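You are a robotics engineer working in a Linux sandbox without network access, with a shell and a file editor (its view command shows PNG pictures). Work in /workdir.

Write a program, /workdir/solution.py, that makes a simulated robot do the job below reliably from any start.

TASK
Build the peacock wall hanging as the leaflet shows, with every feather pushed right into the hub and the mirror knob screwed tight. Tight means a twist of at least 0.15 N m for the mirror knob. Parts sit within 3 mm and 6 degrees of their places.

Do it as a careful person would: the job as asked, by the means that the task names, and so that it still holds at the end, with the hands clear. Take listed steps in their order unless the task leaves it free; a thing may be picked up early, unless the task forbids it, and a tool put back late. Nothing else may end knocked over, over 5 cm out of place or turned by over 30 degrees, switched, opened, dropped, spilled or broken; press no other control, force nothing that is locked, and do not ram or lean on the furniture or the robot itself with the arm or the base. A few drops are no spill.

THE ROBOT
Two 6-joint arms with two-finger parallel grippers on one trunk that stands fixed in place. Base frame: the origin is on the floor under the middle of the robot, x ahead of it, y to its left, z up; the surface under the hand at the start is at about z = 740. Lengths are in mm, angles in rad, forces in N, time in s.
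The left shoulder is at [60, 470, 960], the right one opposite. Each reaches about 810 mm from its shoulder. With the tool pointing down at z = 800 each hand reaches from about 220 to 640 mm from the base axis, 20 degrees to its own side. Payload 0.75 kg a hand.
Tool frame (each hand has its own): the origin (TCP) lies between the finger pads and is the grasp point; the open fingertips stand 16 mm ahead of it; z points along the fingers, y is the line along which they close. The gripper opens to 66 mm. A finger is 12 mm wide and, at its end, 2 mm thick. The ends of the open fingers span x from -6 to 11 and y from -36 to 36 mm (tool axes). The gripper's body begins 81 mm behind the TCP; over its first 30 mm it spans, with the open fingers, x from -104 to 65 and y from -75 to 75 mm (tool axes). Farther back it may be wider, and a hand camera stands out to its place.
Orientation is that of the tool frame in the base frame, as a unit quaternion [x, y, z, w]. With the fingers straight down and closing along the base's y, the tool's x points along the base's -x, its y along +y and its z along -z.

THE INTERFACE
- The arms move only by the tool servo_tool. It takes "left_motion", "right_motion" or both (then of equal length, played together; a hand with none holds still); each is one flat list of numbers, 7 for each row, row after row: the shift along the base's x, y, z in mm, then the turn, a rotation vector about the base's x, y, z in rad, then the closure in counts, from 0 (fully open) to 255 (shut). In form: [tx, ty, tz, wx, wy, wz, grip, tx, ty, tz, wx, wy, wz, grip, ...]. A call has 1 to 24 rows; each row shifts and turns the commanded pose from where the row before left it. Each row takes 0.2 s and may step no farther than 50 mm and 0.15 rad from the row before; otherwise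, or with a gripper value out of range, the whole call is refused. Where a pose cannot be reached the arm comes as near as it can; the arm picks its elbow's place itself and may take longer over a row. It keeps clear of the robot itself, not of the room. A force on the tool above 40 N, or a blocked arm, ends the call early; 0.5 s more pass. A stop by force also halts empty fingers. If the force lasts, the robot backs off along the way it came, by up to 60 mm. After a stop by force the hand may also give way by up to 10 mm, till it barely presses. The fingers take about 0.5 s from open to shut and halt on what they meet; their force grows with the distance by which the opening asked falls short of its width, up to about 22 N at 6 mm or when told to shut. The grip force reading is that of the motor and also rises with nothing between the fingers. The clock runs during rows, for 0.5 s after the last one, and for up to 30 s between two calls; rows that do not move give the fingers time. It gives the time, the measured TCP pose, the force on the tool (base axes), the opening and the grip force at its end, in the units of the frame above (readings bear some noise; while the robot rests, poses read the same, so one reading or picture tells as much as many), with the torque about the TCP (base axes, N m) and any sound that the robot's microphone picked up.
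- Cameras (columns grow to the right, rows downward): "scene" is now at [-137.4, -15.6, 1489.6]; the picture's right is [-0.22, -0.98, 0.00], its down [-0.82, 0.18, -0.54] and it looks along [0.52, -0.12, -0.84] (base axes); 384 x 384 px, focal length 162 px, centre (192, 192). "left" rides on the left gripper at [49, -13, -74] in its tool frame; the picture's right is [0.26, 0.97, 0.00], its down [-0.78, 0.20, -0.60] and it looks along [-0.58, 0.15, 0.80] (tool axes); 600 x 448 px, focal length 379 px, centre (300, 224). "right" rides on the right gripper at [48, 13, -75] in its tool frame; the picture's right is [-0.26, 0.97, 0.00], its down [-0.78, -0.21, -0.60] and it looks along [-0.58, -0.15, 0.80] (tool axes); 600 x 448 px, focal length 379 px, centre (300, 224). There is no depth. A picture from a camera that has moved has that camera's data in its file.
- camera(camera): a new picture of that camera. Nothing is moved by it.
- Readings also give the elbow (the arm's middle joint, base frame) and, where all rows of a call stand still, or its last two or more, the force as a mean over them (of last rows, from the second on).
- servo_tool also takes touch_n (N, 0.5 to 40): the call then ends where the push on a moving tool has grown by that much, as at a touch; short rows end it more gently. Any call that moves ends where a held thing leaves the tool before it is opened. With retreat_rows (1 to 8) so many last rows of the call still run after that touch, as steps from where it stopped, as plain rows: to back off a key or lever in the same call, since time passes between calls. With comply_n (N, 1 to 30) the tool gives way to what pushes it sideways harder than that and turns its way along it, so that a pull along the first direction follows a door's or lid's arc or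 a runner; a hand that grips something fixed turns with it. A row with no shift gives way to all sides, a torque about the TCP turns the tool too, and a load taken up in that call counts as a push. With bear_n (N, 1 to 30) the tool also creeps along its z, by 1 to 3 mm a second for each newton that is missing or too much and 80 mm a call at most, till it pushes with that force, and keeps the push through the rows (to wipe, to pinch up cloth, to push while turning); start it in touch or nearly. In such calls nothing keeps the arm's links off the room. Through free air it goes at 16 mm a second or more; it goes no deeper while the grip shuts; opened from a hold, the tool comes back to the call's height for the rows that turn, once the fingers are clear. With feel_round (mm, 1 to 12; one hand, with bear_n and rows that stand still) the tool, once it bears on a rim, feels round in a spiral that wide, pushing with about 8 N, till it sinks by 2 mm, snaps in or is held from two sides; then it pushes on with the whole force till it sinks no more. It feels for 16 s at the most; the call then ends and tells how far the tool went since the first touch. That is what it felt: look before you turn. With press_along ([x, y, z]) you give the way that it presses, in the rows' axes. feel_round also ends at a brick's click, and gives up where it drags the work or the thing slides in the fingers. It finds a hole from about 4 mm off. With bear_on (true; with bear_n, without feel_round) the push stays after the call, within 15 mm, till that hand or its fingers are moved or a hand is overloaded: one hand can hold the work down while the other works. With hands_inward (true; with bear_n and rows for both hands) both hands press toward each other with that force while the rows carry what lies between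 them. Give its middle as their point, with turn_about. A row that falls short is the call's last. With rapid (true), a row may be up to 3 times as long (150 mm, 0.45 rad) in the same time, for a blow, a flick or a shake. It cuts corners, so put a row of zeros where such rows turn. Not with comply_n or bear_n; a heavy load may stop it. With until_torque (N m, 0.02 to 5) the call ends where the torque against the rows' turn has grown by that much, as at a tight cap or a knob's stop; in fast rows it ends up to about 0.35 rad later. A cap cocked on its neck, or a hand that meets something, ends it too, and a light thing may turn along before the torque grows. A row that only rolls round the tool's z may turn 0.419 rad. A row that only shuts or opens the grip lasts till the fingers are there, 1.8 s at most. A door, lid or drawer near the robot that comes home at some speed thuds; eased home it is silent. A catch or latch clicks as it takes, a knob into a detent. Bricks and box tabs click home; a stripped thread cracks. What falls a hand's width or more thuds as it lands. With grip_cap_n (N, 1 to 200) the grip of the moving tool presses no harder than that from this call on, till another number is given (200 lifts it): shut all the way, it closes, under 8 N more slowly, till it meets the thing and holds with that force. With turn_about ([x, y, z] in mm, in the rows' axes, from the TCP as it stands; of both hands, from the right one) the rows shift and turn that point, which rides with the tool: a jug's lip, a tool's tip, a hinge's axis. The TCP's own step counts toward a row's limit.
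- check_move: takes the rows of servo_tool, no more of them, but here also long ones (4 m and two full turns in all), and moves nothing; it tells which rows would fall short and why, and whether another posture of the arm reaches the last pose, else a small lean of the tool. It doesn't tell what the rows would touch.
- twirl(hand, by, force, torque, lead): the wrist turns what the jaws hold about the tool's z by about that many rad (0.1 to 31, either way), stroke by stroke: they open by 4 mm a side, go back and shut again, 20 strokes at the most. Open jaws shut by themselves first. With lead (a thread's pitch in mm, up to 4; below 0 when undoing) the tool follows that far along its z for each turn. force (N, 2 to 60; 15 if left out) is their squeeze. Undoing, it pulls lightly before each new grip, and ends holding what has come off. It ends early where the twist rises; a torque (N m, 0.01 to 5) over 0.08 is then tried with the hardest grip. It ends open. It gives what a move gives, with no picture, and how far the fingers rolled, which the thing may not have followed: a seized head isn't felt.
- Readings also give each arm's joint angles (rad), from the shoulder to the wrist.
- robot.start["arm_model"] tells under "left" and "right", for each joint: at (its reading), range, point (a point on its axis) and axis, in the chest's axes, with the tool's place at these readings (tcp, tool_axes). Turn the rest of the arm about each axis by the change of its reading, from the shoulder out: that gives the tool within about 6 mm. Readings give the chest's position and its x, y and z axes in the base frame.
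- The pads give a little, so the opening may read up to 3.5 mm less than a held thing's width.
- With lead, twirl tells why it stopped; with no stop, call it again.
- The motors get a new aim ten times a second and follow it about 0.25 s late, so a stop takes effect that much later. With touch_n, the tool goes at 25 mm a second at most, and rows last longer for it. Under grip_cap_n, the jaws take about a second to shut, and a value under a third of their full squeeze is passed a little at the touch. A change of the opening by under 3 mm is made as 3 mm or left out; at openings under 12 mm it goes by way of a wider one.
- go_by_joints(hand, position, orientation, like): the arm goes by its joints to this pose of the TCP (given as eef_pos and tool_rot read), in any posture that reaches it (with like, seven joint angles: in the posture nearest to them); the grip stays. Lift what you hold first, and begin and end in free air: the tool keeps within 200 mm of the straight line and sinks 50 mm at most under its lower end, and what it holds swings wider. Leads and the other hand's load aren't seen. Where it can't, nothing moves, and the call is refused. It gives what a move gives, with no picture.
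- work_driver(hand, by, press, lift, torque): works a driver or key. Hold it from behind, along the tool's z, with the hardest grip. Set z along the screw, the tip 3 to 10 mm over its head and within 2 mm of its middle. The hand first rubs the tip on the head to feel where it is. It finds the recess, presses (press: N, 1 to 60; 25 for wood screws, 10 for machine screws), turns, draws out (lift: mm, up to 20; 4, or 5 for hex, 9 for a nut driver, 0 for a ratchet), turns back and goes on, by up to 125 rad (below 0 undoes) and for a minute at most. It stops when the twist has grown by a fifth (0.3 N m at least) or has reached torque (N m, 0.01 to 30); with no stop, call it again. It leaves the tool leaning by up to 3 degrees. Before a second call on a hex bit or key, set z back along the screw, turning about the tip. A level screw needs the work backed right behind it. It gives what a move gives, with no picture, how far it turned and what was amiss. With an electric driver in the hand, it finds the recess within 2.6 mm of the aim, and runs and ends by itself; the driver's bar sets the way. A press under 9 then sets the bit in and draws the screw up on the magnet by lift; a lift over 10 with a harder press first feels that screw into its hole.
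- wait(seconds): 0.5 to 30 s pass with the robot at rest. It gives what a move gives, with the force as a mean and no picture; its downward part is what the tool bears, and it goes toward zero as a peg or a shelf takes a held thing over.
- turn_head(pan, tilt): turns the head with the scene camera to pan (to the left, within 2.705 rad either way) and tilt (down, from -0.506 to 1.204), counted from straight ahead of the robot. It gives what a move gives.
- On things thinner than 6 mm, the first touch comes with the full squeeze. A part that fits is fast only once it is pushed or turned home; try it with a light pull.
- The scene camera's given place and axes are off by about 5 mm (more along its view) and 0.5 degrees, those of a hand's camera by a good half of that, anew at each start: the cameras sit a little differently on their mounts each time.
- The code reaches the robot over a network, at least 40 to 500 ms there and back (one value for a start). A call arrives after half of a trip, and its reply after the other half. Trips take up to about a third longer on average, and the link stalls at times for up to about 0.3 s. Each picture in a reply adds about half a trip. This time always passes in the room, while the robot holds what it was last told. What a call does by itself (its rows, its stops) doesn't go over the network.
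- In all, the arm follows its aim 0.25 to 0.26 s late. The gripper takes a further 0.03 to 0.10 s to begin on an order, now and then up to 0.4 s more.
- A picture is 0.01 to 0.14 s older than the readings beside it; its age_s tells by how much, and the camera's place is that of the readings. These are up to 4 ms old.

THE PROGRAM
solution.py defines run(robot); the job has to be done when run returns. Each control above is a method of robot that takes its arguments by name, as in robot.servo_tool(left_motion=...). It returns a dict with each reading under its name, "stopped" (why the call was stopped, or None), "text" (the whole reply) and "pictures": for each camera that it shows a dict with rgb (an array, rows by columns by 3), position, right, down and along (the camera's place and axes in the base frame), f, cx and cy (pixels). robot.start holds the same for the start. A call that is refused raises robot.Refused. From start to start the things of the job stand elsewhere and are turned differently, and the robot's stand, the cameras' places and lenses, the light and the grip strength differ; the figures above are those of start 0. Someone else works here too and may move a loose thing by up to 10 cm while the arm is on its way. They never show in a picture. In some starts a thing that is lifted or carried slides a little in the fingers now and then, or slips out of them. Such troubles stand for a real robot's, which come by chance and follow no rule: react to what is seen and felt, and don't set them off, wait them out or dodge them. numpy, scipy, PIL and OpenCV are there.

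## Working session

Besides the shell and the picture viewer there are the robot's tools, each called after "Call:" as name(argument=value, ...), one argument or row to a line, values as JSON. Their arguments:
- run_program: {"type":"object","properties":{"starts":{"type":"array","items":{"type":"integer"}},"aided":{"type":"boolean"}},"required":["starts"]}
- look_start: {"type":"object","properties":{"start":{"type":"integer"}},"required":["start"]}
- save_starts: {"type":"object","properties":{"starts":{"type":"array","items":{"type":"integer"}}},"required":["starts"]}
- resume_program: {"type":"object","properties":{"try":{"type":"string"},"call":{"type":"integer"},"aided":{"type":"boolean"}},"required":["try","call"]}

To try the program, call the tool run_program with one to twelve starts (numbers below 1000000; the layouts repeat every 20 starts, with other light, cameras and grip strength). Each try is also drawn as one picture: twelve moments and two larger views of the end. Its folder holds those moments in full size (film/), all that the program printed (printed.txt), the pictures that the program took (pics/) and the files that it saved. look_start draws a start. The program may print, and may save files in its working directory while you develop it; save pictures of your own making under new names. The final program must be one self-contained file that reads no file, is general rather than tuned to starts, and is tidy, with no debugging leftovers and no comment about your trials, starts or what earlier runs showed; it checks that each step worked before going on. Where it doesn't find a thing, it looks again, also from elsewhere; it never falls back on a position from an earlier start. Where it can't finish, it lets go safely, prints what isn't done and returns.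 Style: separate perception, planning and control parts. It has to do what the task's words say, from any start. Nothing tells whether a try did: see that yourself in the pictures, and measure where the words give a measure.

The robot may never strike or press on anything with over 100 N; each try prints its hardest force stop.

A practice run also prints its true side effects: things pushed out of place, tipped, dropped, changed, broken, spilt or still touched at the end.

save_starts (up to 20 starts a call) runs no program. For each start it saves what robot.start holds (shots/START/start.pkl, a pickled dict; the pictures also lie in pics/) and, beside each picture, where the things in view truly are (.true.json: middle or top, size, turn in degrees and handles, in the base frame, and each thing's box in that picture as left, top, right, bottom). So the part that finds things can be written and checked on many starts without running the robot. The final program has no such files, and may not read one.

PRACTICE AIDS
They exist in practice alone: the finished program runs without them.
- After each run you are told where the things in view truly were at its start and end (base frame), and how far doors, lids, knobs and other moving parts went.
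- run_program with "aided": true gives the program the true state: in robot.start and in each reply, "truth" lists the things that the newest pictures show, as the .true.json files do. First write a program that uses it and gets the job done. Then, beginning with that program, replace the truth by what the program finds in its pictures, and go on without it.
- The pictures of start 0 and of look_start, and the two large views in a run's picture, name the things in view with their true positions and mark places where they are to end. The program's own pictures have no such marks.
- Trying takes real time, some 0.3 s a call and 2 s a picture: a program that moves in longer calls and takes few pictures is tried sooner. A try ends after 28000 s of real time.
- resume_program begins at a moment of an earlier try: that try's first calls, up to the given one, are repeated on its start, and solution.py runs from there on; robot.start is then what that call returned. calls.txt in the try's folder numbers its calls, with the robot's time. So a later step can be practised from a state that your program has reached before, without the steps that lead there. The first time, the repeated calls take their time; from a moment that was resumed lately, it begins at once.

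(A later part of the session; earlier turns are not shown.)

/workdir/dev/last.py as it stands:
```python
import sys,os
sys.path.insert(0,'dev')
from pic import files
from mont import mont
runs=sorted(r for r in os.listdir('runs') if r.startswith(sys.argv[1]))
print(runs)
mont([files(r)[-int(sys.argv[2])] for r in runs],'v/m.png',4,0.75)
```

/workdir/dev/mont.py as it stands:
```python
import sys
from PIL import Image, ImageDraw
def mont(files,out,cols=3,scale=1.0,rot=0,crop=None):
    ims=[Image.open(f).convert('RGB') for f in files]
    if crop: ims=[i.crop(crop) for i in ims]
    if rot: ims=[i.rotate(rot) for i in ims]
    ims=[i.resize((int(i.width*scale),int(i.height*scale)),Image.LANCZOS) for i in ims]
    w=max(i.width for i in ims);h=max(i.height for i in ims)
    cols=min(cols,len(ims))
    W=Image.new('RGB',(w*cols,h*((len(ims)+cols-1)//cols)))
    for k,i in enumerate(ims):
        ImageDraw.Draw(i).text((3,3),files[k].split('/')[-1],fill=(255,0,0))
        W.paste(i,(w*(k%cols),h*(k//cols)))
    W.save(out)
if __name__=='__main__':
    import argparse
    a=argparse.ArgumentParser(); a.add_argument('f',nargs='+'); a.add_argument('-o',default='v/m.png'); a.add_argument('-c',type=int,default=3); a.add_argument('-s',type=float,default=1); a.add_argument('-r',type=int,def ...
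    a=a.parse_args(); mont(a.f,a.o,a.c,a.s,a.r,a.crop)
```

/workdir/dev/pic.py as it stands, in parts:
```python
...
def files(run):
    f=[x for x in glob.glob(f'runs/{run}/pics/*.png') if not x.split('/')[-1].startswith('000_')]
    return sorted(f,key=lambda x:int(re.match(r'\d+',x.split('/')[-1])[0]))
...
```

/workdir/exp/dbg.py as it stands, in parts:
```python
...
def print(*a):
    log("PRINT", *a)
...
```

Call:
run_program(
  starts=[7711,7712,7714,7715,7716,7717,7718,7719,7700,7706,7709,7710],
)

```text
start 7711: the program ran to its end; ended at 1507 s after 729 calls; force stops 0; side effects: none; picture: runs/065_start7711/film.png
truly, at the start (base frame, mm): peacock board middle [472.0, 29.0, 766.0], turned -95.0 degrees; long feather middle [339.0, 379.0, 750.0], turned -100.0 degrees; short feather middle [332.0, -205.0, 750.0], turned -176.0 degrees; long feather middle [396.0, 369.0, 750.0], turned -100.0 degrees; short feather middle [350.0, -272.0, 750.0], turned 0.0 degrees; long feather middle [454.0, 359.0, 750.0], turned -100.0 degrees; short feather middle [350.0, -328.0, 750.0], turned 0.0 degrees; long feather middle [511.0, 349.0, 750.0], turned -100.0 degrees; short feather middle [350.0, -384.0, 750.0], turned 0.0 degrees; long feather middle [568.0, 338.0, 750.0], turned -100.0 degrees; peacock wing middle [448.0, -222.0, 750.0], turned -1.0 degrees; peacock wing middle [534.0, -280.0, 750.0], turned -32.0 degrees; peacock body middle [527.0, -367.0, 750.0], turned -90.0 degrees; peacock piece tray middle [450.0, -300.0, 746.0], turned -90.0 degrees; long feather tray middle [454.0, 359.0, 746.0], turned -100.0 degrees
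truly, at the end (base frame, mm): peacock board middle [331.0, 61.0, 766.0], turned -96.0 degrees; long feather middle [371.0, 57.0, 755.0], turned -6.0 degrees; short feather middle [324.0, 118.0, 755.0], turned 54.0 degrees; long feather middle [345.0, 4.0, 755.0], turned -47.0 degrees; short feather middle [349.0, 81.0, 755.0], turned 14.0 degrees; long feather middle [357.0, 114.0, 755.0], turned 34.0 degrees; short feather middle [343.0, 37.0, 755.0], turned -28.0 degrees; long feather middle [291.0, -19.0, 755.0], turned -87.0 degrees; short feather middle [311.0, 7.0, 755.0], turned -69.0 degrees; long feather middle [309.0, 148.0, 755.0], turned 75.0 degrees; peacock wing middle [273.0, 99.0, 770.0], turned -97.0 degrees; peacock wing middle [266.0, 37.0, 770.0], turned -98.0 degrees; peacock body middle [300.0, 63.0, 780.0], turned -96.0 degrees; mirror knob middle [274.0, 67.0, 792.0], turned -79.0 degrees; long feather tray middle [453.0, 359.0, 746.0], turned -100.0 degrees; peacock piece tray middle [450.0, -300.0, 746.0], turned -90.0 degrees
Setback: stopped in row 9 (left hand): the held thing left the tool; the commanded pose is now the measured one
The peacock is built, and its knob is tight.

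start 7712: the program ran to its end; ended at 1452 s after 786 calls; force stops 0; side effects: none; picture: runs/065_start7712/film.png
truly, at the start (base frame, mm): peacock board middle [510.0, -46.0, 766.0], turned -169.0 degrees; long feather middle [364.0, 259.0, 750.0], turned -86.0 degrees; short feather middle [410.0, -251.0, 750.0], turned 164.0 degrees; long feather middle [422.0, 263.0, 750.0], turned -86.0 degrees; short feather middle [395.0, -316.0, 750.0], turned 158.0 degrees; long feather middle [480.0, 267.0, 750.0], turned -86.0 degrees; short feather middle [405.0, -385.0, 750.0], turned -5.0 degrees; long feather middle [537.0, 271.0, 750.0], turned -86.0 degrees; short feather middle [401.0, -440.0, 750.0], turned -5.0 degrees; long feather middle [736.0, 340.0, 745.0], turned -136.0 degrees; peacock wing middle [477.0, -317.0, 750.0], turned -4.0 degrees; peacock wing middle [602.0, -361.0, 750.0], turned -171.0 degrees; peacock body middle [578.0, -439.0, 750.0], turned -95.0 degrees; long feather tray middle [480.0, 267.0, 746.0], turned -86.0 degrees; peacock piece tray middle [508.0, -366.0, 746.0], turned -95.0 degrees
truly, at the end (base frame, mm): peacock board middle [406.0, -21.0, 766.0], turned -144.0 degrees; long feather middle [430.0, -53.0, 755.0], turned -54.0 degrees; long feather middle [456.0, 52.0, 755.0], turned 26.0 degrees; short feather middle [444.0, 22.0, 755.0], turned 6.0 degrees; long feather middle [462.0, -6.0, 755.0], turned -15.0 degrees; short feather middle [354.0, -44.0, 755.0], turned -113.0 degrees; long feather middle [321.0, -47.0, 755.0], turned -133.0 degrees; long feather middle [375.0, -70.0, 755.0], turned -93.0 degrees; peacock wing middle [395.0, 47.0, 770.0], turned -144.0 degrees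; peacock wing middle [345.0, 10.0, 770.0], turned -144.0 degrees; peacock body middle [387.0, 3.0, 780.0], turned -144.0 degrees; mirror knob middle [373.0, 25.0, 792.0], turned -70.0 degrees; peacock piece tray middle [508.0, -366.0, 746.0], turned -95.0 degrees; long feather tray middle [479.0, 271.0, 746.0], turned -86.0 degrees
Setback: the body is not where it was
The peacock is built, and its knob is tight.

start 7714: the program ran to its end; ended at 1241 s after 689 calls; force stops 0; side effects: none; picture: runs/065_start7714/film.png
truly, at the start (base frame, mm): peacock board middle [374.0, -42.0, 766.0], turned 27.0 degrees; long feather middle [282.0, 349.0, 750.0], turned -96.0 degrees; short feather middle [273.0, -267.0, 750.0], turned -1.0 degrees; long feather middle [339.0, 343.0, 750.0], turned -96.0 degrees; short feather middle [272.0, -323.0, 750.0], turned -1.0 degrees; long feather middle [397.0, 337.0, 750.0], turned -96.0 degrees; short feather middle [271.0, -379.0, 750.0], turned -1.0 degrees; long feather middle [455.0, 331.0, 750.0], turned -96.0 degrees; short feather middle [270.0, -435.0, 750.0], turned -1.0 degrees; long feather middle [512.0, 325.0, 750.0], turned -96.0 degrees; peacock wing middle [370.0, -265.0, 750.0], turned -62.0 degrees; peacock wing middle [471.0, -308.0, 750.0], turned -91.0 degrees; peacock body middle [447.0, -422.0, 750.0], turned -91.0 degrees; mirror knob middle [344.0, -418.0, 752.0], turned -91.0 degrees; peacock piece tray middle [372.0, -353.0, 746.0], turned -91.0 degrees; long feather tray middle [397.0, 337.0, 746.0], turned -96.0 degrees
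truly, at the end (base frame, mm): peacock board middle [354.0, 10.0, 766.0], turned 22.0 degrees; long feather middle [396.0, 49.0, 755.0], turned 72.0 degrees; short feather middle [368.0, 32.0, 755.0], turned 93.0 degrees; long feather middle [296.0, 9.0, 755.0], turned 151.0 degrees; short feather middle [307.0, -22.0, 755.0], turned 171.0 degrees; long feather middle [442.0, 14.0, 755.0], turned 34.0 degrees; short feather middle [327.0, 15.0, 755.0], turned 133.0 degrees; long feather middle [339.0, 47.0, 755.0], turned 112.0 degrees; short feather middle [409.0, 19.0, 755.0], turned 54.0 degrees; long feather middle [287.0, -49.0, 755.0], turned -169.0 degrees; peacock wing middle [347.0, -60.0, 770.0], turned 22.0 degrees; peacock body middle [366.0, -18.0, 780.0], turned 22.0 degrees; peacock piece tray middle [372.0, -353.0, 746.0], turned -91.0 degrees; long feather tray middle [397.0, 337.0, 746.0], turned -96.0 degrees
The peacock is built, and its knob is tight.

start 7715: the program ran to its end; ended at 1263 s after 684 calls; force stops 0; side effects: none; picture: runs/065_start7715/film.png
truly, at the start (base frame, mm): peacock board middle [456.0, 67.0, 766.0], turned -90.0 degrees; long feather middle [346.0, 400.0, 750.0], turned -91.0 degrees; short feather middle [381.0, -195.0, 750.0], turned 29.0 degrees; long feather middle [404.0, 399.0, 750.0], turned -91.0 degrees; short feather middle [397.0, -244.0, 750.0], turned 2.0 degrees; long feather middle [462.0, 397.0, 750.0], turned -91.0 degrees; short feather middle [399.0, -300.0, 750.0], turned 2.0 degrees; long feather middle [520.0, 396.0, 750.0], turned -91.0 degrees; short feather middle [400.0, -356.0, 750.0], turned 2.0 degrees; long feather middle [687.0, 409.0, 745.0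], turned -85.0 degrees; peacock wing middle [478.0, -218.0, 750.0], turned 29.0 degrees; peacock wing middle [562.0, -178.0, 750.0], turned 70.0 degrees; peacock body middle [576.0, -335.0, 750.0], turned -88.0 degrees; long feather tray middle [462.0, 397.0, 746.0], turned -91.0 degrees; peacock piece tray middle [498.0, -270.0, 746.0], turned -88.0 degrees
truly, at the end (base frame, mm): peacock board middle [369.0, 41.0, 766.0], turned -90.0 degrees; long feather middle [410.0, 41.0, 755.0], turned 0.0 degrees; short feather middle [385.0, 18.0, 755.0], turned -21.0 degrees; long feather middle [390.0, 97.0, 755.0], turned 41.0 degrees; short feather middle [356.0, -14.0, 755.0], turned -59.0 degrees; long feather middle [338.0, -42.0, 755.0], turned -81.0 degrees; short feather middle [356.0, 97.0, 755.0], turned 61.0 degrees; long feather middle [340.0, 125.0, 755.0], turned 79.0 degrees; short feather middle [384.0, 63.0, 755.0], turned 21.0 degrees; long feather middle [388.0, -15.0, 755.0], turned -42.0 degrees; peacock wing middle [307.0, 73.0, 770.0], turned -91.0 degrees; peacock wing middle [307.0, 10.0, 770.0], turned -90.0 degrees; peacock body middle [339.0, 40.0, 780.0], turned -91.0 degrees; mirror knob middle [312.0, 41.0, 792.0], turned -83.0 degrees; long feather tray middle [462.0, 397.0, 746.0], turned -91.0 degrees; peacock piece tray middle [498.0, -270.0, 746.0], turned -88.0 degrees
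The peacock is built, and its knob is tight.

start 7716: the program ran to its end; ended at 1891 s after 977 calls; force stops 0; side effects: none; picture: runs/065_start7716/film.png
truly, at the start (base frame, mm): peacock board middle [504.0, 96.0, 766.0], turned 170.0 degrees; long feather middle [379.0, 388.0, 750.0], turned -90.0 degrees; short feather middle [395.0, -176.0, 750.0], turned 3.0 degrees; long feather middle [437.0, 388.0, 750.0], turned -90.0 degrees; short feather middle [398.0, -231.0, 750.0], turned 3.0 degrees; long feather middle [495.0, 387.0, 750.0], turned -90.0 degrees; short feather middle [401.0, -287.0, 750.0], turned 3.0 degrees; long feather middle [553.0, 387.0, 750.0], turned -90.0 degrees; short feather middle [405.0, -343.0, 750.0], turned 3.0 degrees; long feather middle [704.0, 461.0, 745.0], turned -130.0 degrees; peacock wing middle [513.0, -243.0, 750.0], turned 122.0 degrees; peacock wing middle [596.0, -201.0, 750.0], turned -87.0 degrees; peacock body middle [580.0, -316.0, 750.0], turned -87.0 degrees; peacock piece tray middle [500.0, -254.0, 746.0], turned -87.0 degrees; long feather tray middle [495.0, 387.0, 746.0], turned -90.0 degrees
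truly, at the end (base frame, mm): peacock board middle [402.0, 5.0, 766.0], turned 177.0 degrees; long feather middle [320.0, 39.0, 755.0], turned -173.0 degrees; short feather middle [457.0, 14.0, 755.0], turned -35.0 degrees; long feather middle [400.0, -35.0, 755.0], turned -93.0 degrees; short feather middle [423.0, -11.0, 755.0], turned -73.0 degrees; long feather middle [455.0, -18.0, 755.0], turned -53.0 degrees; short feather middle [379.0, -10.0, 755.0], turned -112.0 degrees; long feather middle [346.0, -11.0, 755.0], turned -134.0 degrees; short feather middle [348.0, 21.0, 755.0], turned -153.0 degrees; long feather middle [487.0, 30.0, 755.0], turned -14.0 degrees; peacock wing middle [436.0, 65.0, 770.0], turned 177.0 degrees; peacock wing middle [374.0, 68.0, 770.0], turned 177.0 degrees; peacock body middle [402.0, 35.0, 780.0], turned 176.0 degrees; mirror knob middle [405.0, 62.0, 792.0], turned -124.0 degrees; long feather tray middle [495.0, 387.0, 746.0], turned -90.0 degrees; peacock piece tray middle [500.0, -254.0, 746.0], turned -87.0 degrees
Setback: the left wing is not where it was
Setback: the fingers did not get round the long feather
The peacock is built, and its knob is tight.

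start 7717: the program ran to its end; ended at 1199 s after 652 calls; force stops 0; side effects: none; picture: runs/065_start7717/film.png
truly, at the start (base frame, mm): peacock board middle [416.0, 78.0, 766.0], turned -88.0 degrees; long feather middle [337.0, 431.0, 750.0], turned -104.0 degrees; short feather middle [363.0, -169.0, 750.0], turned 0.0 degrees; long feather middle [393.0, 417.0, 750.0], turned -104.0 degrees; short feather middle [363.0, -225.0, 750.0], turned 0.0 degrees; long feather middle [449.0, 404.0, 750.0], turned -104.0 degrees; short feather middle [364.0, -281.0, 750.0], turned 0.0 degrees; long feather middle [506.0, 390.0, 750.0], turned -104.0 degrees; short feather middle [364.0, -337.0, 750.0], turned 0.0 degrees; long feather middle [579.0, 427.0, 750.0], turned -80.0 degrees; peacock wing middle [454.0, -200.0, 750.0], turned -176.0 degrees; peacock wing middle [539.0, -220.0, 750.0], turned 45.0 degrees; peacock body middle [541.0, -319.0, 750.0], turned -90.0 degrees; mirror knob middle [438.0, -319.0, 752.0], turned -90.0 degrees; long feather tray middle [449.0, 404.0, 746.0], turned -104.0 degrees; peacock piece tray middle [464.0, -253.0, 746.0], turned -90.0 degrees
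truly, at the end (base frame, mm): peacock board middle [326.0, 55.0, 766.0], turned -89.0 degrees; long feather middle [366.0, 56.0, 755.0], turned 1.0 degrees; short feather middle [341.0, 78.0, 755.0], turned 23.0 degrees; long feather middle [348.0, 0.0, 755.0], turned -39.0 degrees; short feather middle [312.0, 110.0, 755.0], turned 61.0 degrees; long feather middle [296.0, 138.0, 755.0], turned 79.0 degrees; short feather middle [342.0, 34.0, 755.0], turned -17.0 degrees; long feather middle [345.0, 110.0, 755.0], turned 41.0 degrees; short feather middle [315.0, 0.0, 755.0], turned -57.0 degrees; long feather middle [298.0, -29.0, 755.0], turned -78.0 degrees; peacock wing middle [264.0, 85.0, 770.0], turned -89.0 degrees; peacock wing middle [265.0, 23.0, 770.0], turned -89.0 degrees; peacock body middle [296.0, 53.0, 780.0], turned -89.0 degrees; mirror knob middle [269.0, 54.0, 791.0], turned -104.0 degrees; long feather tray middle [449.0, 404.0, 746.0], turned -104.0 degrees; peacock piece tray middle [464.0, -253.0, 746.0], turned -90.0 degrees
Setback: the right wing is not where it was
The peacock is built, and its knob is tight.

start 7718: the program ran to its end; ended at 1299 s after 727 calls; force stops 0; side effects: none; picture: runs/065_start7718/film.png
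truly, at the start (base frame, mm): peacock board middle [472.0, -3.0, 766.0], turned -94.0 degrees; long feather middle [371.0, 335.0, 750.0], turned -87.0 degrees; short feather middle [396.0, -218.0, 750.0], turned -1.0 degrees; long feather middle [429.0, 338.0, 750.0], turned -87.0 degrees; short feather middle [395.0, -274.0, 750.0], turned -1.0 degrees; long feather middle [487.0, 340.0, 750.0], turned -87.0 degrees; short feather middle [394.0, -330.0, 750.0], turned -1.0 degrees; long feather middle [545.0, 343.0, 750.0], turned -87.0 degrees; short feather middle [393.0, -386.0, 750.0], turned -1.0 degrees; long feather middle [698.0, 412.0, 745.0], turned -101.0 degrees; peacock wing middle [503.0, -218.0, 750.0], turned -14.0 degrees; peacock wing middle [594.0, -258.0, 750.0], turned -91.0 degrees; peacock body middle [570.0, -372.0, 750.0], turned -91.0 degrees; long feather tray middle [487.0, 340.0, 746.0], turned -87.0 degrees; peacock piece tray middle [494.0, -303.0, 746.0], turned -91.0 degrees
truly, at the end (base frame, mm): peacock board middle [379.0, 38.0, 766.0], turned -91.0 degrees; long feather middle [352.0, 122.0, 755.0], turned 78.0 degrees; short feather middle [368.0, 94.0, 755.0], turned 59.0 degrees; long feather middle [419.0, 37.0, 755.0], turned -1.0 degrees; short feather middle [394.0, 16.0, 755.0], turned -20.0 degrees; long feather middle [348.0, -45.0, 755.0], turned -81.0 degrees; short feather middle [395.0, 60.0, 755.0], turned 19.0 degrees; long feather middle [400.0, 92.0, 755.0], turned 39.0 degrees; short feather middle [366.0, -17.0, 755.0], turned -60.0 degrees; long feather middle [398.0, -17.0, 755.0], turned -41.0 degrees; peacock wing middle [318.0, 71.0, 770.0], turned -91.0 degrees; peacock wing middle [317.0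, 8.0, 770.0], turned -91.0 degrees; peacock body middle [349.0, 38.0, 780.0], turned -91.0 degrees; mirror knob middle [322.0, 39.0, 791.0], turned -111.0 degrees; long feather tray middle [487.0, 340.0, 746.0], turned -87.0 degrees; peacock piece tray middle [494.0, -303.0, 746.0], turned -91.0 degrees
Setback: stopped in row 4 (left hand): the held thing left the tool; the commanded pose is now the measured one
The peacock is built, and its knob is tight.

start 7719: the program ran to its end; ended at 3281 s after 1454 calls; force stops 0; side effects: none; picture: runs/065_start7719/film.png
truly, at the start (base frame, mm): peacock board middle [496.0, -16.0, 766.0], turned -6.0 degrees; long feather middle [367.0, 312.0, 750.0], turned -87.0 degrees; short feather middle [381.0, -281.0, 750.0], turned 3.0 degrees; long feather middle [425.0, 315.0, 750.0], turned -87.0 degrees; short feather middle [384.0, -340.0, 750.0], turned 162.0 degrees; long feather middle [483.0, 319.0, 750.0], turned -87.0 degrees; short feather middle [387.0, -393.0, 750.0], turned 3.0 degrees; long feather middle [541.0, 322.0, 750.0], turned -87.0 degrees; short feather middle [391.0, -449.0, 750.0], turned 3.0 degrees; long feather middle [742.0, 288.0, 745.0], turned 136.0 degrees; peacock wing middle [494.0, -309.0, 750.0], turned -87.0 degrees; peacock wing middle [584.0, -255.0, 750.0], turned -162.0 degrees; peacock body middle [566.0, -422.0, 750.0], turned -87.0 degrees; mirror knob middle [464.0, -426.0, 752.0], turned -87.0 degrees; long feather tray middle [483.0, 318.0, 746.0], turned -87.0 degrees; peacock piece tray middle [486.0, -359.0, 746.0], turned -87.0 degrees
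truly, at the end (base frame, mm): peacock board middle [374.0, -15.0, 766.0], turned -7.0 degrees; long feather middle [288.0, -35.0, 755.0], turned 163.0 degrees; short feather middle [317.0, -21.0, 755.0], turned 143.0 degrees; long feather middle [430.0, -1.0, 755.0], turned 45.0 degrees; short feather middle [398.0, -3.0, 755.0], turned 63.0 degrees; long feather middle [379.0, 24.0, 755.0], turned 82.0 degrees; long feather middle [324.0, 13.0, 755.0], turned 121.0 degrees; short feather middle [355.0, 3.0, 755.0], turned 102.0 degrees; long feather middle [453.0, -55.0, 755.0], turned 3.0 degrees; peacock wing middle [335.0, -73.0, 770.0], turned -7.0 degrees; peacock wing middle [579.0, -275.0, 750.0], turned -168.0 degrees; peacock body middle [566.0, -421.0, 750.0], turned -87.0 degrees; mirror knob middle [464.0, -426.0, 752.0], turned -87.0 degrees; peacock piece tray middle [486.0, -359.0, 746.0], turned -87.0 degrees; long feather tray middle [483.0, 319.0, 746.0], turned -87.0 degrees
Setback: too many moves have come to nothing
Setback: too many moves have come to nothing
Setback: too many moves have come to nothing
Setback: too many moves have come to nothing
Setback: too many moves have come to nothing
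Setback: too many moves have come to nothing
Giving up: the same step has failed again and again
Not done: the wings, the body, the mirror knob, tightening the knob.

start 7700: the program ran to its end; ended at 1276 s after 652 calls; force stops 0; side effects: none; picture: runs/065_start7700/film.png
truly, at the start (base frame, mm): peacock board middle [408.0, -76.0, 766.0], turned 9.0 degrees; long feather middle [252.0, 247.0, 750.0], turned -91.0 degrees; short feather middle [286.0, -266.0, 750.0], turned 167.0 degrees; long feather middle [310.0, 247.0, 750.0], turned -91.0 degrees; short feather middle [300.0, -322.0, 750.0], turned 0.0 degrees; long feather middle [368.0, 246.0, 750.0], turned -91.0 degrees; short feather middle [300.0, -378.0, 750.0], turned 0.0 degrees; long feather middle [426.0, 246.0, 750.0], turned -91.0 degrees; short feather middle [300.0, -434.0, 750.0], turned 0.0 degrees; long feather middle [645.0, 282.0, 745.0], turned -51.0 degrees; peacock wing middle [411.0, -301.0, 750.0], turned -90.0 degrees; peacock wing middle [499.0, -303.0, 750.0], turned -90.0 degrees; peacock body middle [477.0, -417.0, 750.0], turned -90.0 degrees; mirror knob middle [374.0, -416.0, 752.0], turned -90.0 degrees; peacock piece tray middle [400.0, -350.0, 746.0], turned -90.0 degrees; long feather tray middle [368.0, 246.0, 746.0], turned -91.0 degrees
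truly, at the end (base frame, mm): peacock board middle [346.0, -49.0, 766.0], turned 3.0 degrees; long feather middle [291.0, -31.0, 755.0], turned 132.0 degrees; short feather middle [366.0, -32.0, 755.0], turned 75.0 degrees; long feather middle [400.0, -26.0, 755.0], turned 53.0 degrees; short feather middle [402.0, -58.0, 755.0], turned 35.0 degrees; long feather middle [264.0, -83.0, 755.0], turned 173.0 degrees; short feather middle [292.0, -65.0, 755.0], turned 152.0 degrees; long feather middle [344.0, -9.0, 755.0], turned 93.0 degrees; short feather middle [324.0, -35.0, 755.0], turned 112.0 degrees; long feather middle [431.0, -74.0, 755.0], turned 13.0 degrees; peacock wing middle [318.0, -112.0, 770.0], turned 3.0 degrees; peacock wing middle [381.0, -109.0, 770.0], turned 3.0 degrees; peacock body middle [349.0, -79.0, 780.0], turned 3.0 degrees; peacock piece tray middle [400.0, -350.0, 746.0], turned -90.0 degrees; long feather tray middle [368.0, 246.0, 746.0], turned -91.0 degrees
The peacock is built, and its knob is tight.

start 7706: the program ran to its end; ended at 1691 s after 991 calls; force stops 0; side effects: none; picture: runs/065_start7706/film.png
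truly, at the start (base frame, mm): peacock board middle [502.0, 119.0, 766.0], turned -164.0 degrees; long feather middle [365.0, 491.0, 750.0], turned -98.0 degrees; short feather middle [403.0, -134.0, 750.0], turned -2.0 degrees; long feather middle [422.0, 483.0, 750.0], turned -98.0 degrees; short feather middle [400.0, -190.0, 750.0], turned -2.0 degrees; long feather middle [479.0, 475.0, 750.0], turned -98.0 degrees; short feather middle [398.0, -246.0, 750.0], turned -2.0 degrees; long feather middle [537.0, 467.0, 750.0], turned -98.0 degrees; short feather middle [396.0, -302.0, 750.0], turned -2.0 degrees; long feather middle [707.0, 431.0, 745.0], turned 45.0 degrees; peacock wing middle [489.0, -127.0, 750.0], turned -64.0 degrees; peacock wing middle [573.0, -210.0, 750.0], turned 80.0 degrees; peacock body middle [573.0, -292.0, 750.0], turned -92.0 degrees; mirror knob middle [471.0, -287.0, 752.0], turned -92.0 degrees; long feather tray middle [479.0, 475.0, 746.0], turned -98.0 degrees; peacock piece tray middle [499.0, -222.0, 746.0], turned -92.0 degrees
truly, at the end (base frame, mm): peacock board middle [422.0, 49.0, 766.0], turned -161.0 degrees; long feather middle [377.0, 12.0, 755.0], turned -111.0 degrees; short feather middle [447.0, 41.0, 755.0], turned -52.0 degrees; long feather middle [481.0, 48.0, 755.0], turned -30.0 degrees; short feather middle [407.0, 27.0, 755.0], turned -89.0 degrees; long feather middle [491.0, 103.0, 755.0], turned 7.0 degrees; short feather middle [364.0, 42.0, 755.0], turned -132.0 degrees; long feather middle [333.0, 51.0, 755.0], turned -152.0 degrees; short feather middle [469.0, 78.0, 755.0], turned -13.0 degrees; long feather middle [435.0, 10.0, 755.0], turned -70.0 degrees; peacock wing middle [431.0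, 117.0, 770.0], turned -161.0 degrees; peacock wing middle [372.0, 97.0, 770.0], turned -161.0 degrees; peacock body middle [411.0, 77.0, 780.0], turned -161.0 degrees; mirror knob middle [403.0, 102.0, 792.0], turned -83.0 degrees; long feather tray middle [479.0, 475.0, 746.0], turned -98.0 degrees; peacock piece tray middle [499.0, -222.0, 746.0], turned -92.0 degrees
The peacock is built, and its knob is tight.

start 7709: the program ran to its end; ended at 1268 s after 735 calls; force stops 0; side effects: none; picture: runs/065_start7709/film.png
truly, at the start (base frame, mm): peacock board middle [397.0, -26.0, 766.0], turned 168.0 degrees; long feather middle [276.0, 405.0, 750.0], turned -98.0 degrees; short feather middle [291.0, -228.0, 750.0], turned 169.0 degrees; long feather middle [334.0, 398.0, 750.0], turned -98.0 degrees; short feather middle [282.0, -275.0, 750.0], turned 0.0 degrees; long feather middle [391.0, 390.0, 750.0], turned -98.0 degrees; short feather middle [282.0, -331.0, 750.0], turned 0.0 degrees; long feather middle [449.0, 382.0, 750.0], turned -98.0 degrees; short feather middle [283.0, -387.0, 750.0], turned 0.0 degrees; long feather middle [634.0, 363.0, 745.0], turned -101.0 degrees; peacock wing middle [407.0, -301.0, 750.0], turned 90.0 degrees; peacock wing middle [473.0, -227.0, 750.0], turned 83.0 degrees; peacock body middle [459.0, -369.0, 750.0], turned -90.0 degrees; mirror knob middle [357.0, -368.0, 752.0], turned -90.0 degrees; peacock piece tray middle [382.0, -302.0, 746.0], turned -90.0 degrees; peacock leaflet middle [682.0, 36.0, 873.0], turned -90.0 degrees
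truly, at the end (base frame, mm): peacock board middle [359.0, 24.0, 766.0], turned 173.0 degrees; long feather middle [410.0, -3.0, 755.0], turned -58.0 degrees; short feather middle [335.0, 11.0, 755.0], turned -117.0 degrees; long feather middle [302.0, 10.0, 755.0], turned -136.0 degrees; short feather middle [415.0, 30.0, 755.0], turned -37.0 degrees; long feather middle [352.0, -15.0, 755.0], turned -99.0 degrees; short feather middle [379.0, 6.0, 755.0], turned -77.0 degrees; long feather middle [280.0, 64.0, 755.0], turned -176.0 degrees; short feather middle [305.0, 43.0, 755.0], turned -157.0 degrees; long feather middle [446.0, 44.0, 755.0], turned -17.0 degrees; peacock wing middle [397.0, 81.0, 770.0], turned 172.0 degrees; peacock wing middle [335.0, 89.0, 770.0], turned 173.0 degrees; peacock body middle [361.0, 54.0, 780.0], turned 173.0 degrees; mirror knob middle [366.0, 80.0, 792.0], turned -92.0 degrees; long feather tray middle [391.0, 390.0, 746.0], turned -98.0 degrees; peacock piece tray middle [382.0, -302.0, 746.0], turned -90.0 degrees
The peacock is built, and its knob is tight.

start 7710: the program ran to its end; ended at 1635 s after 894 calls; force stops 0; side effects: none; picture: runs/065_start7710/film.png
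truly, at the start (base frame, mm): peacock board middle [421.0, -4.0, 766.0], turned 162.0 degrees; long feather middle [299.0, 315.0, 750.0], turned -87.0 degrees; short feather middle [329.0, -242.0, 750.0], turned 167.0 degrees; long feather middle [357.0, 318.0, 750.0], turned -87.0 degrees; short feather middle [341.0, -320.0, 750.0], turned -3.0 degrees; long feather middle [415.0, 321.0, 750.0], turned -87.0 degrees; short feather middle [338.0, -375.0, 750.0], turned -3.0 degrees; long feather middle [472.0, 324.0, 750.0], turned -87.0 degrees; short feather middle [336.0, -431.0, 750.0], turned -3.0 degrees; long feather middle [671.0, 310.0, 745.0], turned -130.0 degrees; peacock wing middle [434.0, -290.0, 750.0], turned -73.0 degrees; peacock wing middle [527.0, -267.0, 750.0], turned 23.0 degrees; peacock body middle [513.0, -422.0, 750.0], turned -93.0 degrees; mirror knob middle [411.0, -417.0, 752.0], turned -93.0 degrees; peacock piece tray middle [439.0, -352.0, 746.0], turned -93.0 degrees; long feather tray middle [415.0, 321.0, 746.0], turned -87.0 degrees
truly, at the end (base frame, mm): peacock board middle [345.0, 33.0, 766.0], turned 170.0 degrees; long feather middle [337.0, -6.0, 755.0], turned -100.0 degrees; short feather middle [401.0, 36.0, 755.0], turned -40.0 degrees; long feather middle [432.0, 48.0, 755.0], turned -20.0 degrees; short feather middle [321.0, 22.0, 755.0], turned -118.0 degrees; long feather middle [288.0, 22.0, 755.0], turned -140.0 degrees; short feather middle [364.0, 14.0, 755.0], turned -80.0 degrees; long feather middle [267.0, 77.0, 755.0], turned -179.0 degrees; short feather middle [292.0, 55.0, 755.0], turned -159.0 degrees; long feather middle [395.0, 3.0, 755.0], turned -60.0 degrees; peacock wing middle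 [386.0, 88.0, 770.0], turned 170.0 degrees; peacock wing middle [325.0, 99.0, 770.0], turned 171.0 degrees; peacock body middle [348.0, 63.0, 780.0], turned 170.0 degrees; mirror knob middle [355.0, 89.0, 792.0], turned -130.0 degrees; peacock piece tray middle [439.0, -352.0, 746.0], turned -93.0 degrees; long feather tray middle [415.0, 321.0, 746.0], turned -87.0 degrees
Setback: the body is not where it was
Setback: the fingers did not get round the short feather
The peacock is built, and its knob is tight.
```

```bash
cd /workdir && cat > /tmp/r065.txt <<'EOF'
7711: B 331 61 766 -96; L 371 57 755 -6; S 324 118 755 54; L 345 4 755 -47; S 349 81 755 14; L 357 114 755 34; S 343 37 755 -28; L 291 -19 755 -87; S 311 7 755 -69; L 309 148 755 75; W 273 99 770 -97; W 266 37 770 -98; Y 300 63 780 -96; K 274 67 792 -79
7712: B 406 -21 766 -144; L 430 -53 755 -54; L 456 52 755 26; S 444 22 755 6; L 462 -6 755 -15; S 354 -44 755 -113; L 321 -47 755 -133; L 375 -70 755 -93; W 395 47 770 -144; W 345 10 770 -144; Y 387 3 780 -144; K 373 25 792 -70
7714: B 354 10 766 22; L 396 49 755 72; S 368 32 755 93; L 296 9 755 151; S 307 -22 755 171; L 442 14 755 34; S 327 15 755 133; L 339 47 755 112; S 409 19 755 54; L 287 -49 755 -169; W 347 -60 770 22; Y 366 -18 780 22
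7715: B 369 41 766 -90; L 410 41 755 0; S 385 18 755 -21; L 390 97 755 41; S 356 -14 755 -59; L 338 -42 755 -81; S 356 97 755 61; L 340 125 755 79; S 384 63 755 21; L 388 -15 755 -42; W 307 73 770 -91; W 307 10 770 -90; Y 339 40 780 -91; K 312 41 792 -83
7716: B 402 5 766 177; L 320 39 755 -173; S 457 14 755 -35; L 400 -35 755 -93; S 423 -11 755 -73; L 455 -18 755 -53; S 379 -10 755 -112; L 346 -11 755 -134; S 348 21 755 -153; L 487 30 755 -14; W 436 65 770 177; W 374 68 770 177; Y 402 35 780 176; K 405 62 792 -124
7717: B 326 55 766 -89; L 366 56 755 1; S 341 78 755 23; L 348 0 755 -39; S 312 110 755 61; L 296 138 755 79; S 342 34 755 -17; L 345 110 755 41; S 315 0 755 -57; L 298 -29 755 -78; W 264 85 770 -89; W 265 23 770 -89; Y 296 53 780 -89; K 269 54 791 -104
7718: B 379 38 766 -91; L 352 122 755 78; S 368 94 755 59; L 419 37 755 -1; S 394 16 755 -20; L 348 -45 755 -81; S 395 60 755 19; L 400 92 755 39; S 366 -17 755 -60; L 398 -17 755 -41; W 318 71 770 -91; W 317 8 770 -91; Y 349 38 780 -91; K 322 39 791 -111
7700: B 346 -49 766 3; L 291 -31 755 132; S 366 -32 755 75; L 400 -26 755 53; S 402 -58 755 35; L 264 -83 755 173; S 292 -65 755 152; L 344 -9 755 93; S 324 -35 755 112; L 431 -74 755 13; W 318 -112 770 3; W 381 -109 770 3; Y 349 -79 780 3
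7706: B 422 49 766 -161; L 377 12 755 -111; S 447 41 755 -52; L 481 48 755 -30; S 407 27 755 -89; L 491 103 755 7; S 364 42 755 -132; L 333 51 755 -152; S 469 78 755 -13; L 435 10 755 -70; W 431 117 770 -161; W 372 97 770 -161; Y 411 77 780 -161; K 403 102 792 -83
7709: B 359 24 766 173; L 410 -3 755 -58; S 335 11 755 -117; L 302 10 755 -136; S 415 30 755 -37; L 352 -15 755 -99; S 379 6 755 -77; L 280 64 755 -176; S 305 43 755 -157; L 446 44 755 -17; W 397 81 770 172; W 335 89 770 173; Y 361 54 780 173; K 366 80 792 -92
7710: B 345 33 766 170; L 337 -6 755 -100; S 401 36 755 -40; L 432 48 755 -20; S 321 22 755 -118; L 288 22 755 -140; S 364 14 755 -80; L 267 77 755 -179; S 292 55 755 -159; L 395 3 755 -60; W 386 88 770 170; W 325 99 770 171; Y 348 63 780 170; K 355 89 792 -130
EOF
python3 dev/ver.py text /tmp/r065.txt; python3 dev/last.py 065 1; ls runs/065_start7719/pics | wc -l; cat dev/rp.py; cat exp/dbg.py; cat dev/pic.py
```

```text
7711 seen 13 missing [] max 1.3 mm 3 deg
7712 seen 11 missing [1, 2] max 1.5 mm 1 deg
7714 seen 11 missing [9, 12] max 1.3 mm 2 deg
7715 seen 13 missing [] max 1.8 mm 2 deg
7716 seen 13 missing [] max 1.5 mm 2 deg
7717 seen 13 missing [] max 1.7 mm 2 deg
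7718 seen 13 missing [] max 1.8 mm 1 deg
7700 seen 12 missing [12] max 1.3 mm 2 deg
7706 seen 13 missing [] max 1.9 mm 2 deg
7709 seen 13 missing [] max 2.2 mm 2 deg
7710 seen 13 missing [] max 1.3 mm 2 deg
['065_start7700', '065_start7706', '065_start7709', '065_start7710', '065_start7711', '065_start7712', '065_start7714', '065_start7715', '065_start7716', '065_start7717', '065_start7718', '065_start7719']
1278
exec(open('dev/lib.py').read())
import os, io, zlib, base64, re
sys.path.insert(0,'dev')
from pic import files
def st(v): return '[%.1f %.1f %.1f | %.1f %.1f %.1f]' % (*v[:3], *(v[3:] / DEG))
def gd(g): return 'w%.0f lean(%.0f %.0f)' % (g.width, *np.degrees(np.arcsin(g.frame[:2, 2])))
_CALLS=[0,0]
_d=open('exp/dbg.py').read(); exec(_d[_d.index('def _names'):_d.index('_SHOTS = {}')])
def states(run): return sorted(int(re.findall(r'\d+',f)[-1]) for f in glob.glob(f'runs/{run}/state_*.bin'))
def job_at(run,call): return _load(open(f'runs/{run}/state_{max(s for s in states(run) if s<=call)}.bin').read(),None)
def shot(run,n,job,opening=66):
    f=files(run)[n-1]; side='left' if 'left' in f else 'right'; arm=[a for a in job.hands if a.side==side][0]
    S=start_of(int(run.split('start')[1])%20); p=Picture(loadpic(f)); p.arm=arm
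    given=inverse(arm.linkage.forward(joints_of(S[side+'_joint angles'])))@Picture(S['pictures'][side]).read_pose
    p.joints=arm.linkage.solve(p.read_pose@inverse(given)); blockf(p,job.vision.mounts[arm],opening); return p
def recorded(run,n):
    """picture n with the recorded camera, board, load"""
    T,S=pickle.load(open(f"runs/{run}/truth.pkl","rb")); s=S[n]; p=Picture(loadpic(files(run)[n-1+int(os.environ.get("OFF",0))])); blockf(p,s['mount'],s['opening'])
    if s['load']: p.solids=[(pr,inverse(s['mount'])@s['held']@at) for pr,at in SHAPES[s['load']].solids]
    return p,s,T.get(n)


import pickle, io, zlib, base64, time as _time
np.set_printoptions(precision=1, suppress=True, linewidth=190)
_LOG = []
_CALLS = [0, 0]
def log(*a):
    _LOG.append("%4d/%03d " % tuple(_CALLS) + " ".join(str(x) for x in a))
_print = print
def print(*a):
    log("PRINT", *a)
def desc(T): return '[%.1f %.1f %.1f | %.1f %.1f %.1f]' % (*T[:3, 3], *(rotvec(T) / DEG))
def st(v): return '[%.1f %.1f %.1f | %.1f %.1f %.1f]' % (*v[:3], *(v[3:] / DEG))
def gd(g): return 'w%.0f lean(%.0f %.0f)' % (g.width, *np.degrees(np.arcsin(g.frame[:2, 2])))
def sounds(a): return [l for l in a.reply['text'].split('\n') if any(w in l for w in ('sound', 'click', 'thud', 'heard', 'microphone', 'crack'))]
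class _Spy:
    def __init__(self, robot): self.r = robot; self.start = robot.start; self.Refused = robot.Refused; self.truth = None
    def __getattr__(self, name):
        def call(**k):
            if _CALLS[0] > globals().get("MAX_CALLS", 1800): raise KeyboardInterrupt
            reply = getattr(self.r, name)(**k); _CALLS[0] += 1
            if name == "camera": _CALLS[1] += 1
            if reply.get("truth") and name == "camera": _TRUTH[_CALLS[1]] = reply["truth"]
            return reply
        return call
_TRUTH = {}
_FOUND = []
def _trace():
    import traceback; return "\n".join(l for l in traceback.format_exc().split("\n") if "^^" not in l)[-330:]
def _names(robot):
    d = {"robot": robot}
    d.update({"c:" + k: v for k, v in globals().items() if isinstance(v, type) and v.__module__ == Job.__module__})
    d.update({"s:" + k: v for k, v in SHAPES.items()})
    d.update({"t:%d" % i: v for i, v in enumerate(SEATS)})
    d.update({"g:%s:%d" % (k, i): g for k, v in GRASPS.items() for i, g in enumerate(v)})
    return d
def _dump(job):
    ids = {id(v): k for k, v in _names(job.robot).items()}
    class P(pickle.Pickler):
        def persistent_id(self, o):
            if isinstance(o, Shape) and id(o) not in ids: return "s:board"
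            if isinstance(o, np.ndarray) and o.ndim == 3: return "none"
            return ids.get(id(o))
    f = io.BytesIO(); P(f).dump((job, _CALLS)); open("state_%d.bin" % _CALLS[0], "wb").write(base64.b64encode(zlib.compress(f.getvalue())))
def _load(text, robot):
    names = _names(robot)
    class U(pickle.Unpickler):
        def persistent_load(self, k): return names.get(k)
    job, calls = U(io.BytesIO(zlib.decompress(base64.b64decode(text)))).load()
    _CALLS[0] = calls[0]
    job.bench.mark(None, False)
    return job
_SHOTS = {}
_shoot = Vision.shoot
def _sh(self, arm):
    p = _shoot(self, arm); job = _JOB[0]; b = job.bench; h = job.hands[arm]
    _SHOTS[_CALLS[1]] = dict(call=_CALLS[0], side=arm.side, joints=p.joints, opening=arm.opening, camera=self.camera(p), mount=self.mounts[arm], offsets=arm.offsets,
        board=b.board and b.board.place, filled=[SEATS.index(s) for s in b.filled], load=h.load and h.load.shape.name, held=h.held, loose=[(t.shape.name, t.place) for t in b.loose], trays=[t.place for t in b.trays], leaflet=b.leaflet and b.leaflet.place)
    return p
Vision.shoot = _sh
_JOB = [None]
_init = Job.__init__
def _in(self, robot): _JOB[0] = self; _init(self, robot)
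Job.__init__ = _in
_advance = Job.advance
def _adv(self, seats):
    _dump(self); _advance(self, seats)
Job.advance = _adv
_run = run
def run(robot):
    robot.start.setdefault('arm_model', AM)
    t0, c0 = _time.time(), _time.process_time()
    try:
        if "STATE" in globals():
            job = _JOB[0] = _load(STATE, _Spy(robot))
            try: globals().get("resumed", Job.build)(job)
            except Setback as e: print("Giving up:", e)
            if "resumed" not in globals(): job.withdraw(); job.report()
        else:
            _run(_Spy(robot))
    except KeyboardInterrupt: log("PRINT too many calls")
    except Exception:
        import traceback; log("PRINT CRASH", "\n".join(l for l in traceback.format_exc().split("\n") if "^^" not in l)[-330:])
    open("log.txt", "w").write("\n".join(_LOG) + "\n")
    pickle.dump((_TRUTH, _SHOTS), open("truth.pkl", "wb")); pickle.dump(_FOUND, open("found.pkl", "wb"))
    from collections import Counter
    _print("\n".join(l.replace("PRINT ", "").replace("Setback: ", "")[:75] if "CRASH" not in l else l for l in _LOG if "PRINT" in l)[-700:])
    _print(dict(Counter(l.split("RETRY ")[1] for l in _LOG if "RETRY" in l)), "moves", sum("MOVE" in l for l in _LOG), _CALLS, "real %.0f cpu %.0f" % (_time.time() - t0, _time.process_time() - c0))
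import sys,glob,re
sys.path.insert(0,'dev')
from mont import mont
def files(run):
    f=[x for x in glob.glob(f'runs/{run}/pics/*.png') if not x.split('/')[-1].startswith('000_')]
    return sorted(f,key=lambda x:int(re.match(r'\d+',x.split('/')[-1])[0]))
if __name__=='__main__':
    f=files(sys.argv[1]); n=[int(a) for a in sys.argv[2].split(',')]
    mont([f[i-1] for i in n],'v/m.png',int(sys.argv[3]) if len(sys.argv)>3 else 3,float(sys.argv[4]) if len(sys.argv)>4 else .75)
```

View /workdir/v/m.png

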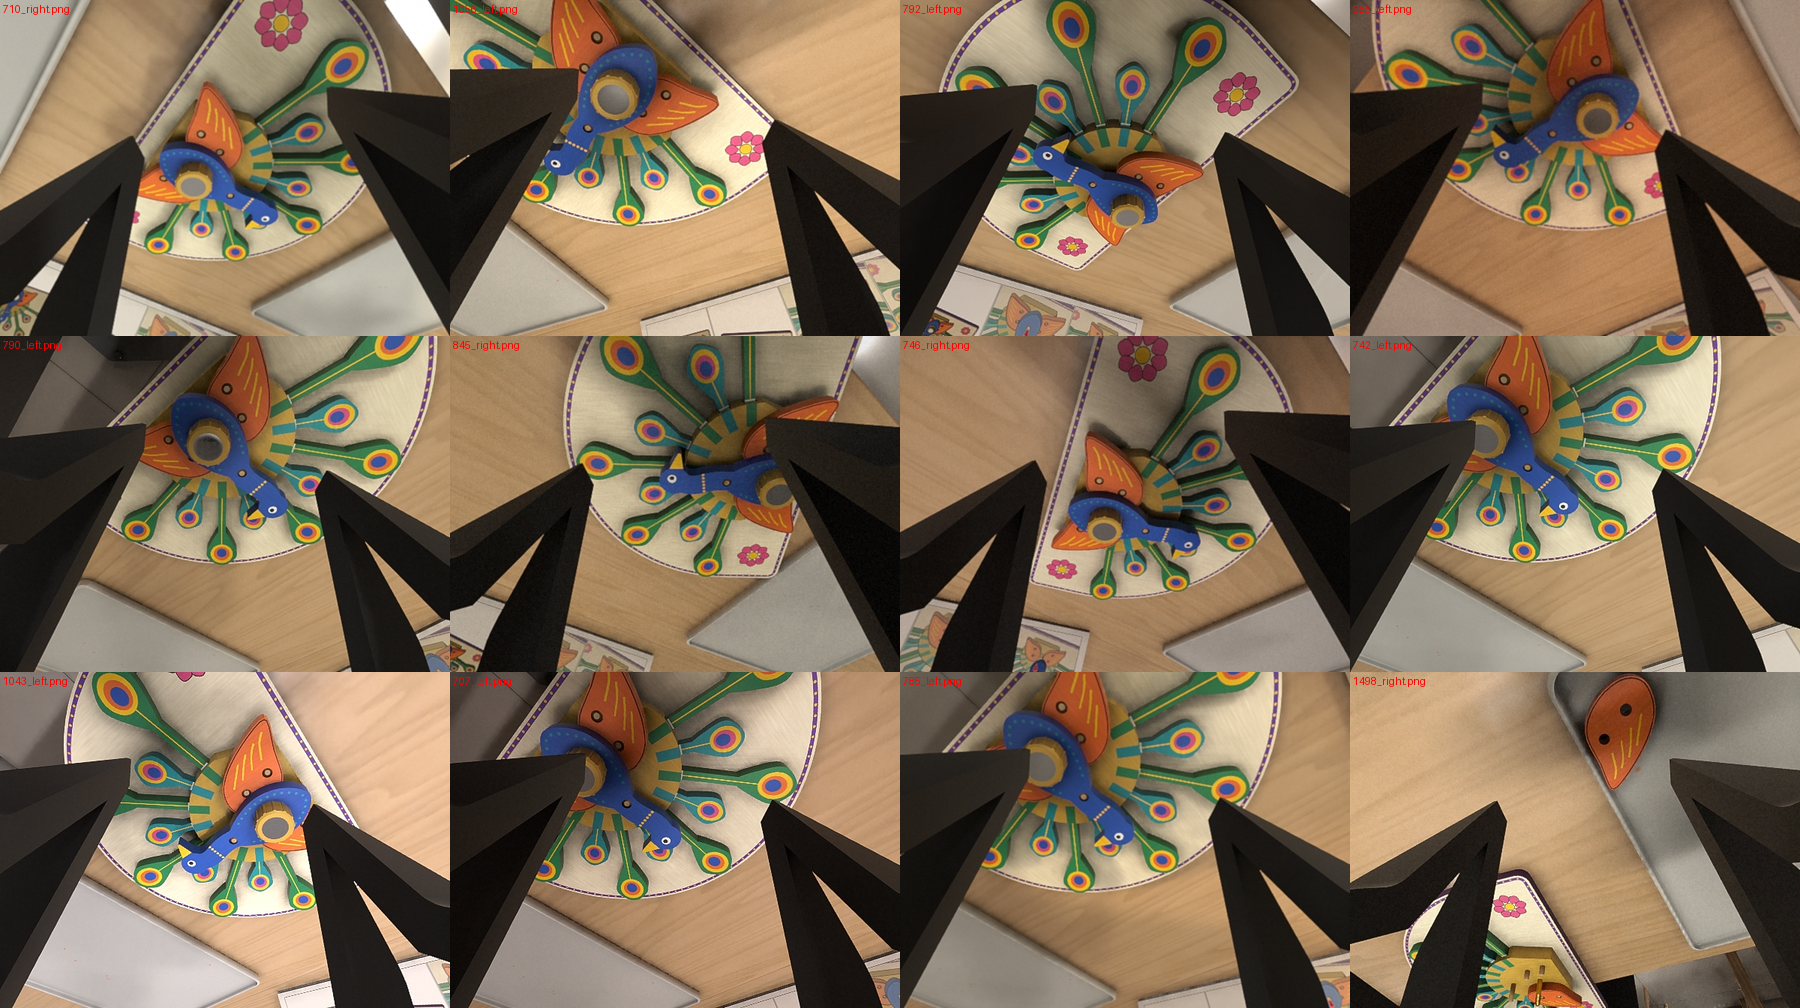

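```bash
cd /workdir && ls runs/065_start7719/pics | grep -c png; python3 - <<'EOF'
import sys
sys.path.insert(0,'dev')
from pic import files
f=files('065_start7719')
print(' '.join(x.split('/')[-1][:-4].replace('_right','r').replace('_left','l').replace('_scene','s') for x in f))
EOF
```

```text
639
002l 006r 009s 012l 014l 017l 021r 023r 026r 028r 031r 035l 037l 041r 045l 048l 051l 054l 056l 060r 063r 065r 076r 079r 082r 092r 095r 097r 108r 110r 113r 118r 122r 124r 127r 130r 136r 139r 141r 147r 152r 154r 157r 160r 165r 169r 171r 176r 180r 182r 184r 188r 193r 196r 199r 204r 207r 210r 212r 215r 220r 223r 225r 228l 230l 236l 239l 241l 243l 247l 252l 255l 257l 263l 266l 268l 270l 274l 279l 281l 283l 289l 292l 294l 296l 299l 305l 307l 309l 311l 315l 317l 319l 321l 323l 325l 328l 330s 332l 334l 337l 339l 341l 343l 346l 348l 350s 352l 354l 356l 358l 360l 362s 364l 366l 369l 371l 373l 375l 377l 380l 382s 384l 386l 389l 391l 393l 395l 397l 400l 402s 404l 406l 409l 411l 413l 415l 417l 420l 422s 424l 426l 428l 430l 432l 434s 436l 438l 441l 443l 445l 447l 449l 451l 454s 456l 458l 461l 463l 465l 467l 469l 471l 474s 476l 478l 481l 483l 485l 487l 489l 491l 493s 495l 497l 499l 501l 503l 505s 507l 509l 512l 514l 516l 518l 520l 522l 524s 526l 528l 531l 533l 535l 537l 539l 541l 543s 545l 547l 550l 552l 554l 556l 558l 560l 562s 564l 566l 568l 570l 572l 574s 576l 578l 581l 583l 585l 587l 589l 591l 593s 595l 597l 600l 602l 604l 606l 608l 610l 612s 614l 616l 619l 621l 623l 625l 627l 629l 631s 633l 635l 637l 639l 641l 643s 645l 647l 650l 652l 654l 656l 658l 660l 662s 664l 666l 669l 671l 673l 675l 677l 679l 681s 683l 685l 688l 690l 692l 694l 696l 698l 700s 702l 704l 706l 708l 710l 712s 714l 716l 719l 721l 723l 725l 727l 729l 731s 733l 735l 738l 740l 742l 744l 746l 748l 750s 752l 754l 757l 759l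 761l 763l 765l 767l 769s 771l 773l 775l 777l 779l 781s 783l 785l 788l 790l 792l 794l 796l 798l 800s 802l 804l 807l 809l 811l 813l 815l 817l 819s 821l 823l 826l 828l 830l 832l 834l 836l 838s 840l 842l 844l 846l 848l 850s 852l 854l 857l 859l 861l 863l 865l 867l 869s 871l 873l 876l 878l 880l 882l 884l 886l 888s 890l 892l 895l 897l 899l 901l 903l 905l 907s 909l 911l 913l 915l 917l 919l 921s 923l 925l 928l 930l 932l 934l 936l 938l 940s 942l 944l 947l 949l 951l 953l 955l 957l 959s 961l 963l 966l 968l 970l 972l 974l 976l 978s 980l 982l 984l 986l 988l 990s 992l 994l 997l 999l 1001l 1003l 1005l 1007l 1009s 1011l 1013l 1016l 1018l 1020l 1022l 1024l 1026l 1028s 1030l 1032l 1035l 1037l 1039l 1041l 1043l 1045l 1047s 1049l 1051l 1053l 1055l 1057l 1059s 1061l 1063l 1066l 1068l 1070l 1072l 1074l 1076l 1078s 1080l 1082l 1085l 1087l 1089l 1091l 1093l 1095l 1097s 1099l 1101l 1104l 1106l 1108l 1110l 1112l 1114l 1116s 1118l 1120l 1122l 1124l 1126l 1128s 1130l 1132l 1135l 1137l 1139l 1141l 1143l 1145l 1147s 1149l 1151l 1154l 1156l 1158l 1160l 1162l 1164l 1166s 1168l 1170l 1173l 1175l 1177l 1179l 1181l 1183l 1185s 1187l 1189l 1191l 1193l 1195l 1197s 1199l 1201l 1204l 1206l 1208l 1210l 1212l 1214l 1216s 1218l 1220l 1223l 1225l 1227l 1229l 1231l 1233l 1235s 1237l 1239l 1242l 1244l 1246l 1248l 1250l 1252l 1254s 1256l 1258l 1260l 1262l 1264l 1266s 1268l 1270l 1273l 1275l 1277l 1279l 1281l 1283l 1285s 1287l 1289l 1292l 1294l 1296l 1298l 1300l 1302l 1304s 1306l 1308l 1311l 1313l 1315l 1317l 1319l 1321l 1323s 1325l 1327l 1329l 1331l 1333l 1335s 1337l 1339l 1342l 1344l 1346l 1348l 1350l 1352l 1354s 1356l 1358l 1361l 1363l 1365l 1367l 1369l 1371l 1374l 1376s 1378l 1380l 1383l 1385l 1387l 1389l 1391l 1393l 1395l 1397l 1399l 1404l 1409l 1411l 1413l 1416l 1421l 1424l 1426l 1431l 1435l 1443r 1445r 1451r 1456r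 1458r 1460r 1463r 1468r 1470r 1472r 1474r 1476r 1478r 1483r 1485r 1487r 1489r 1491r 1496r 1498r
```

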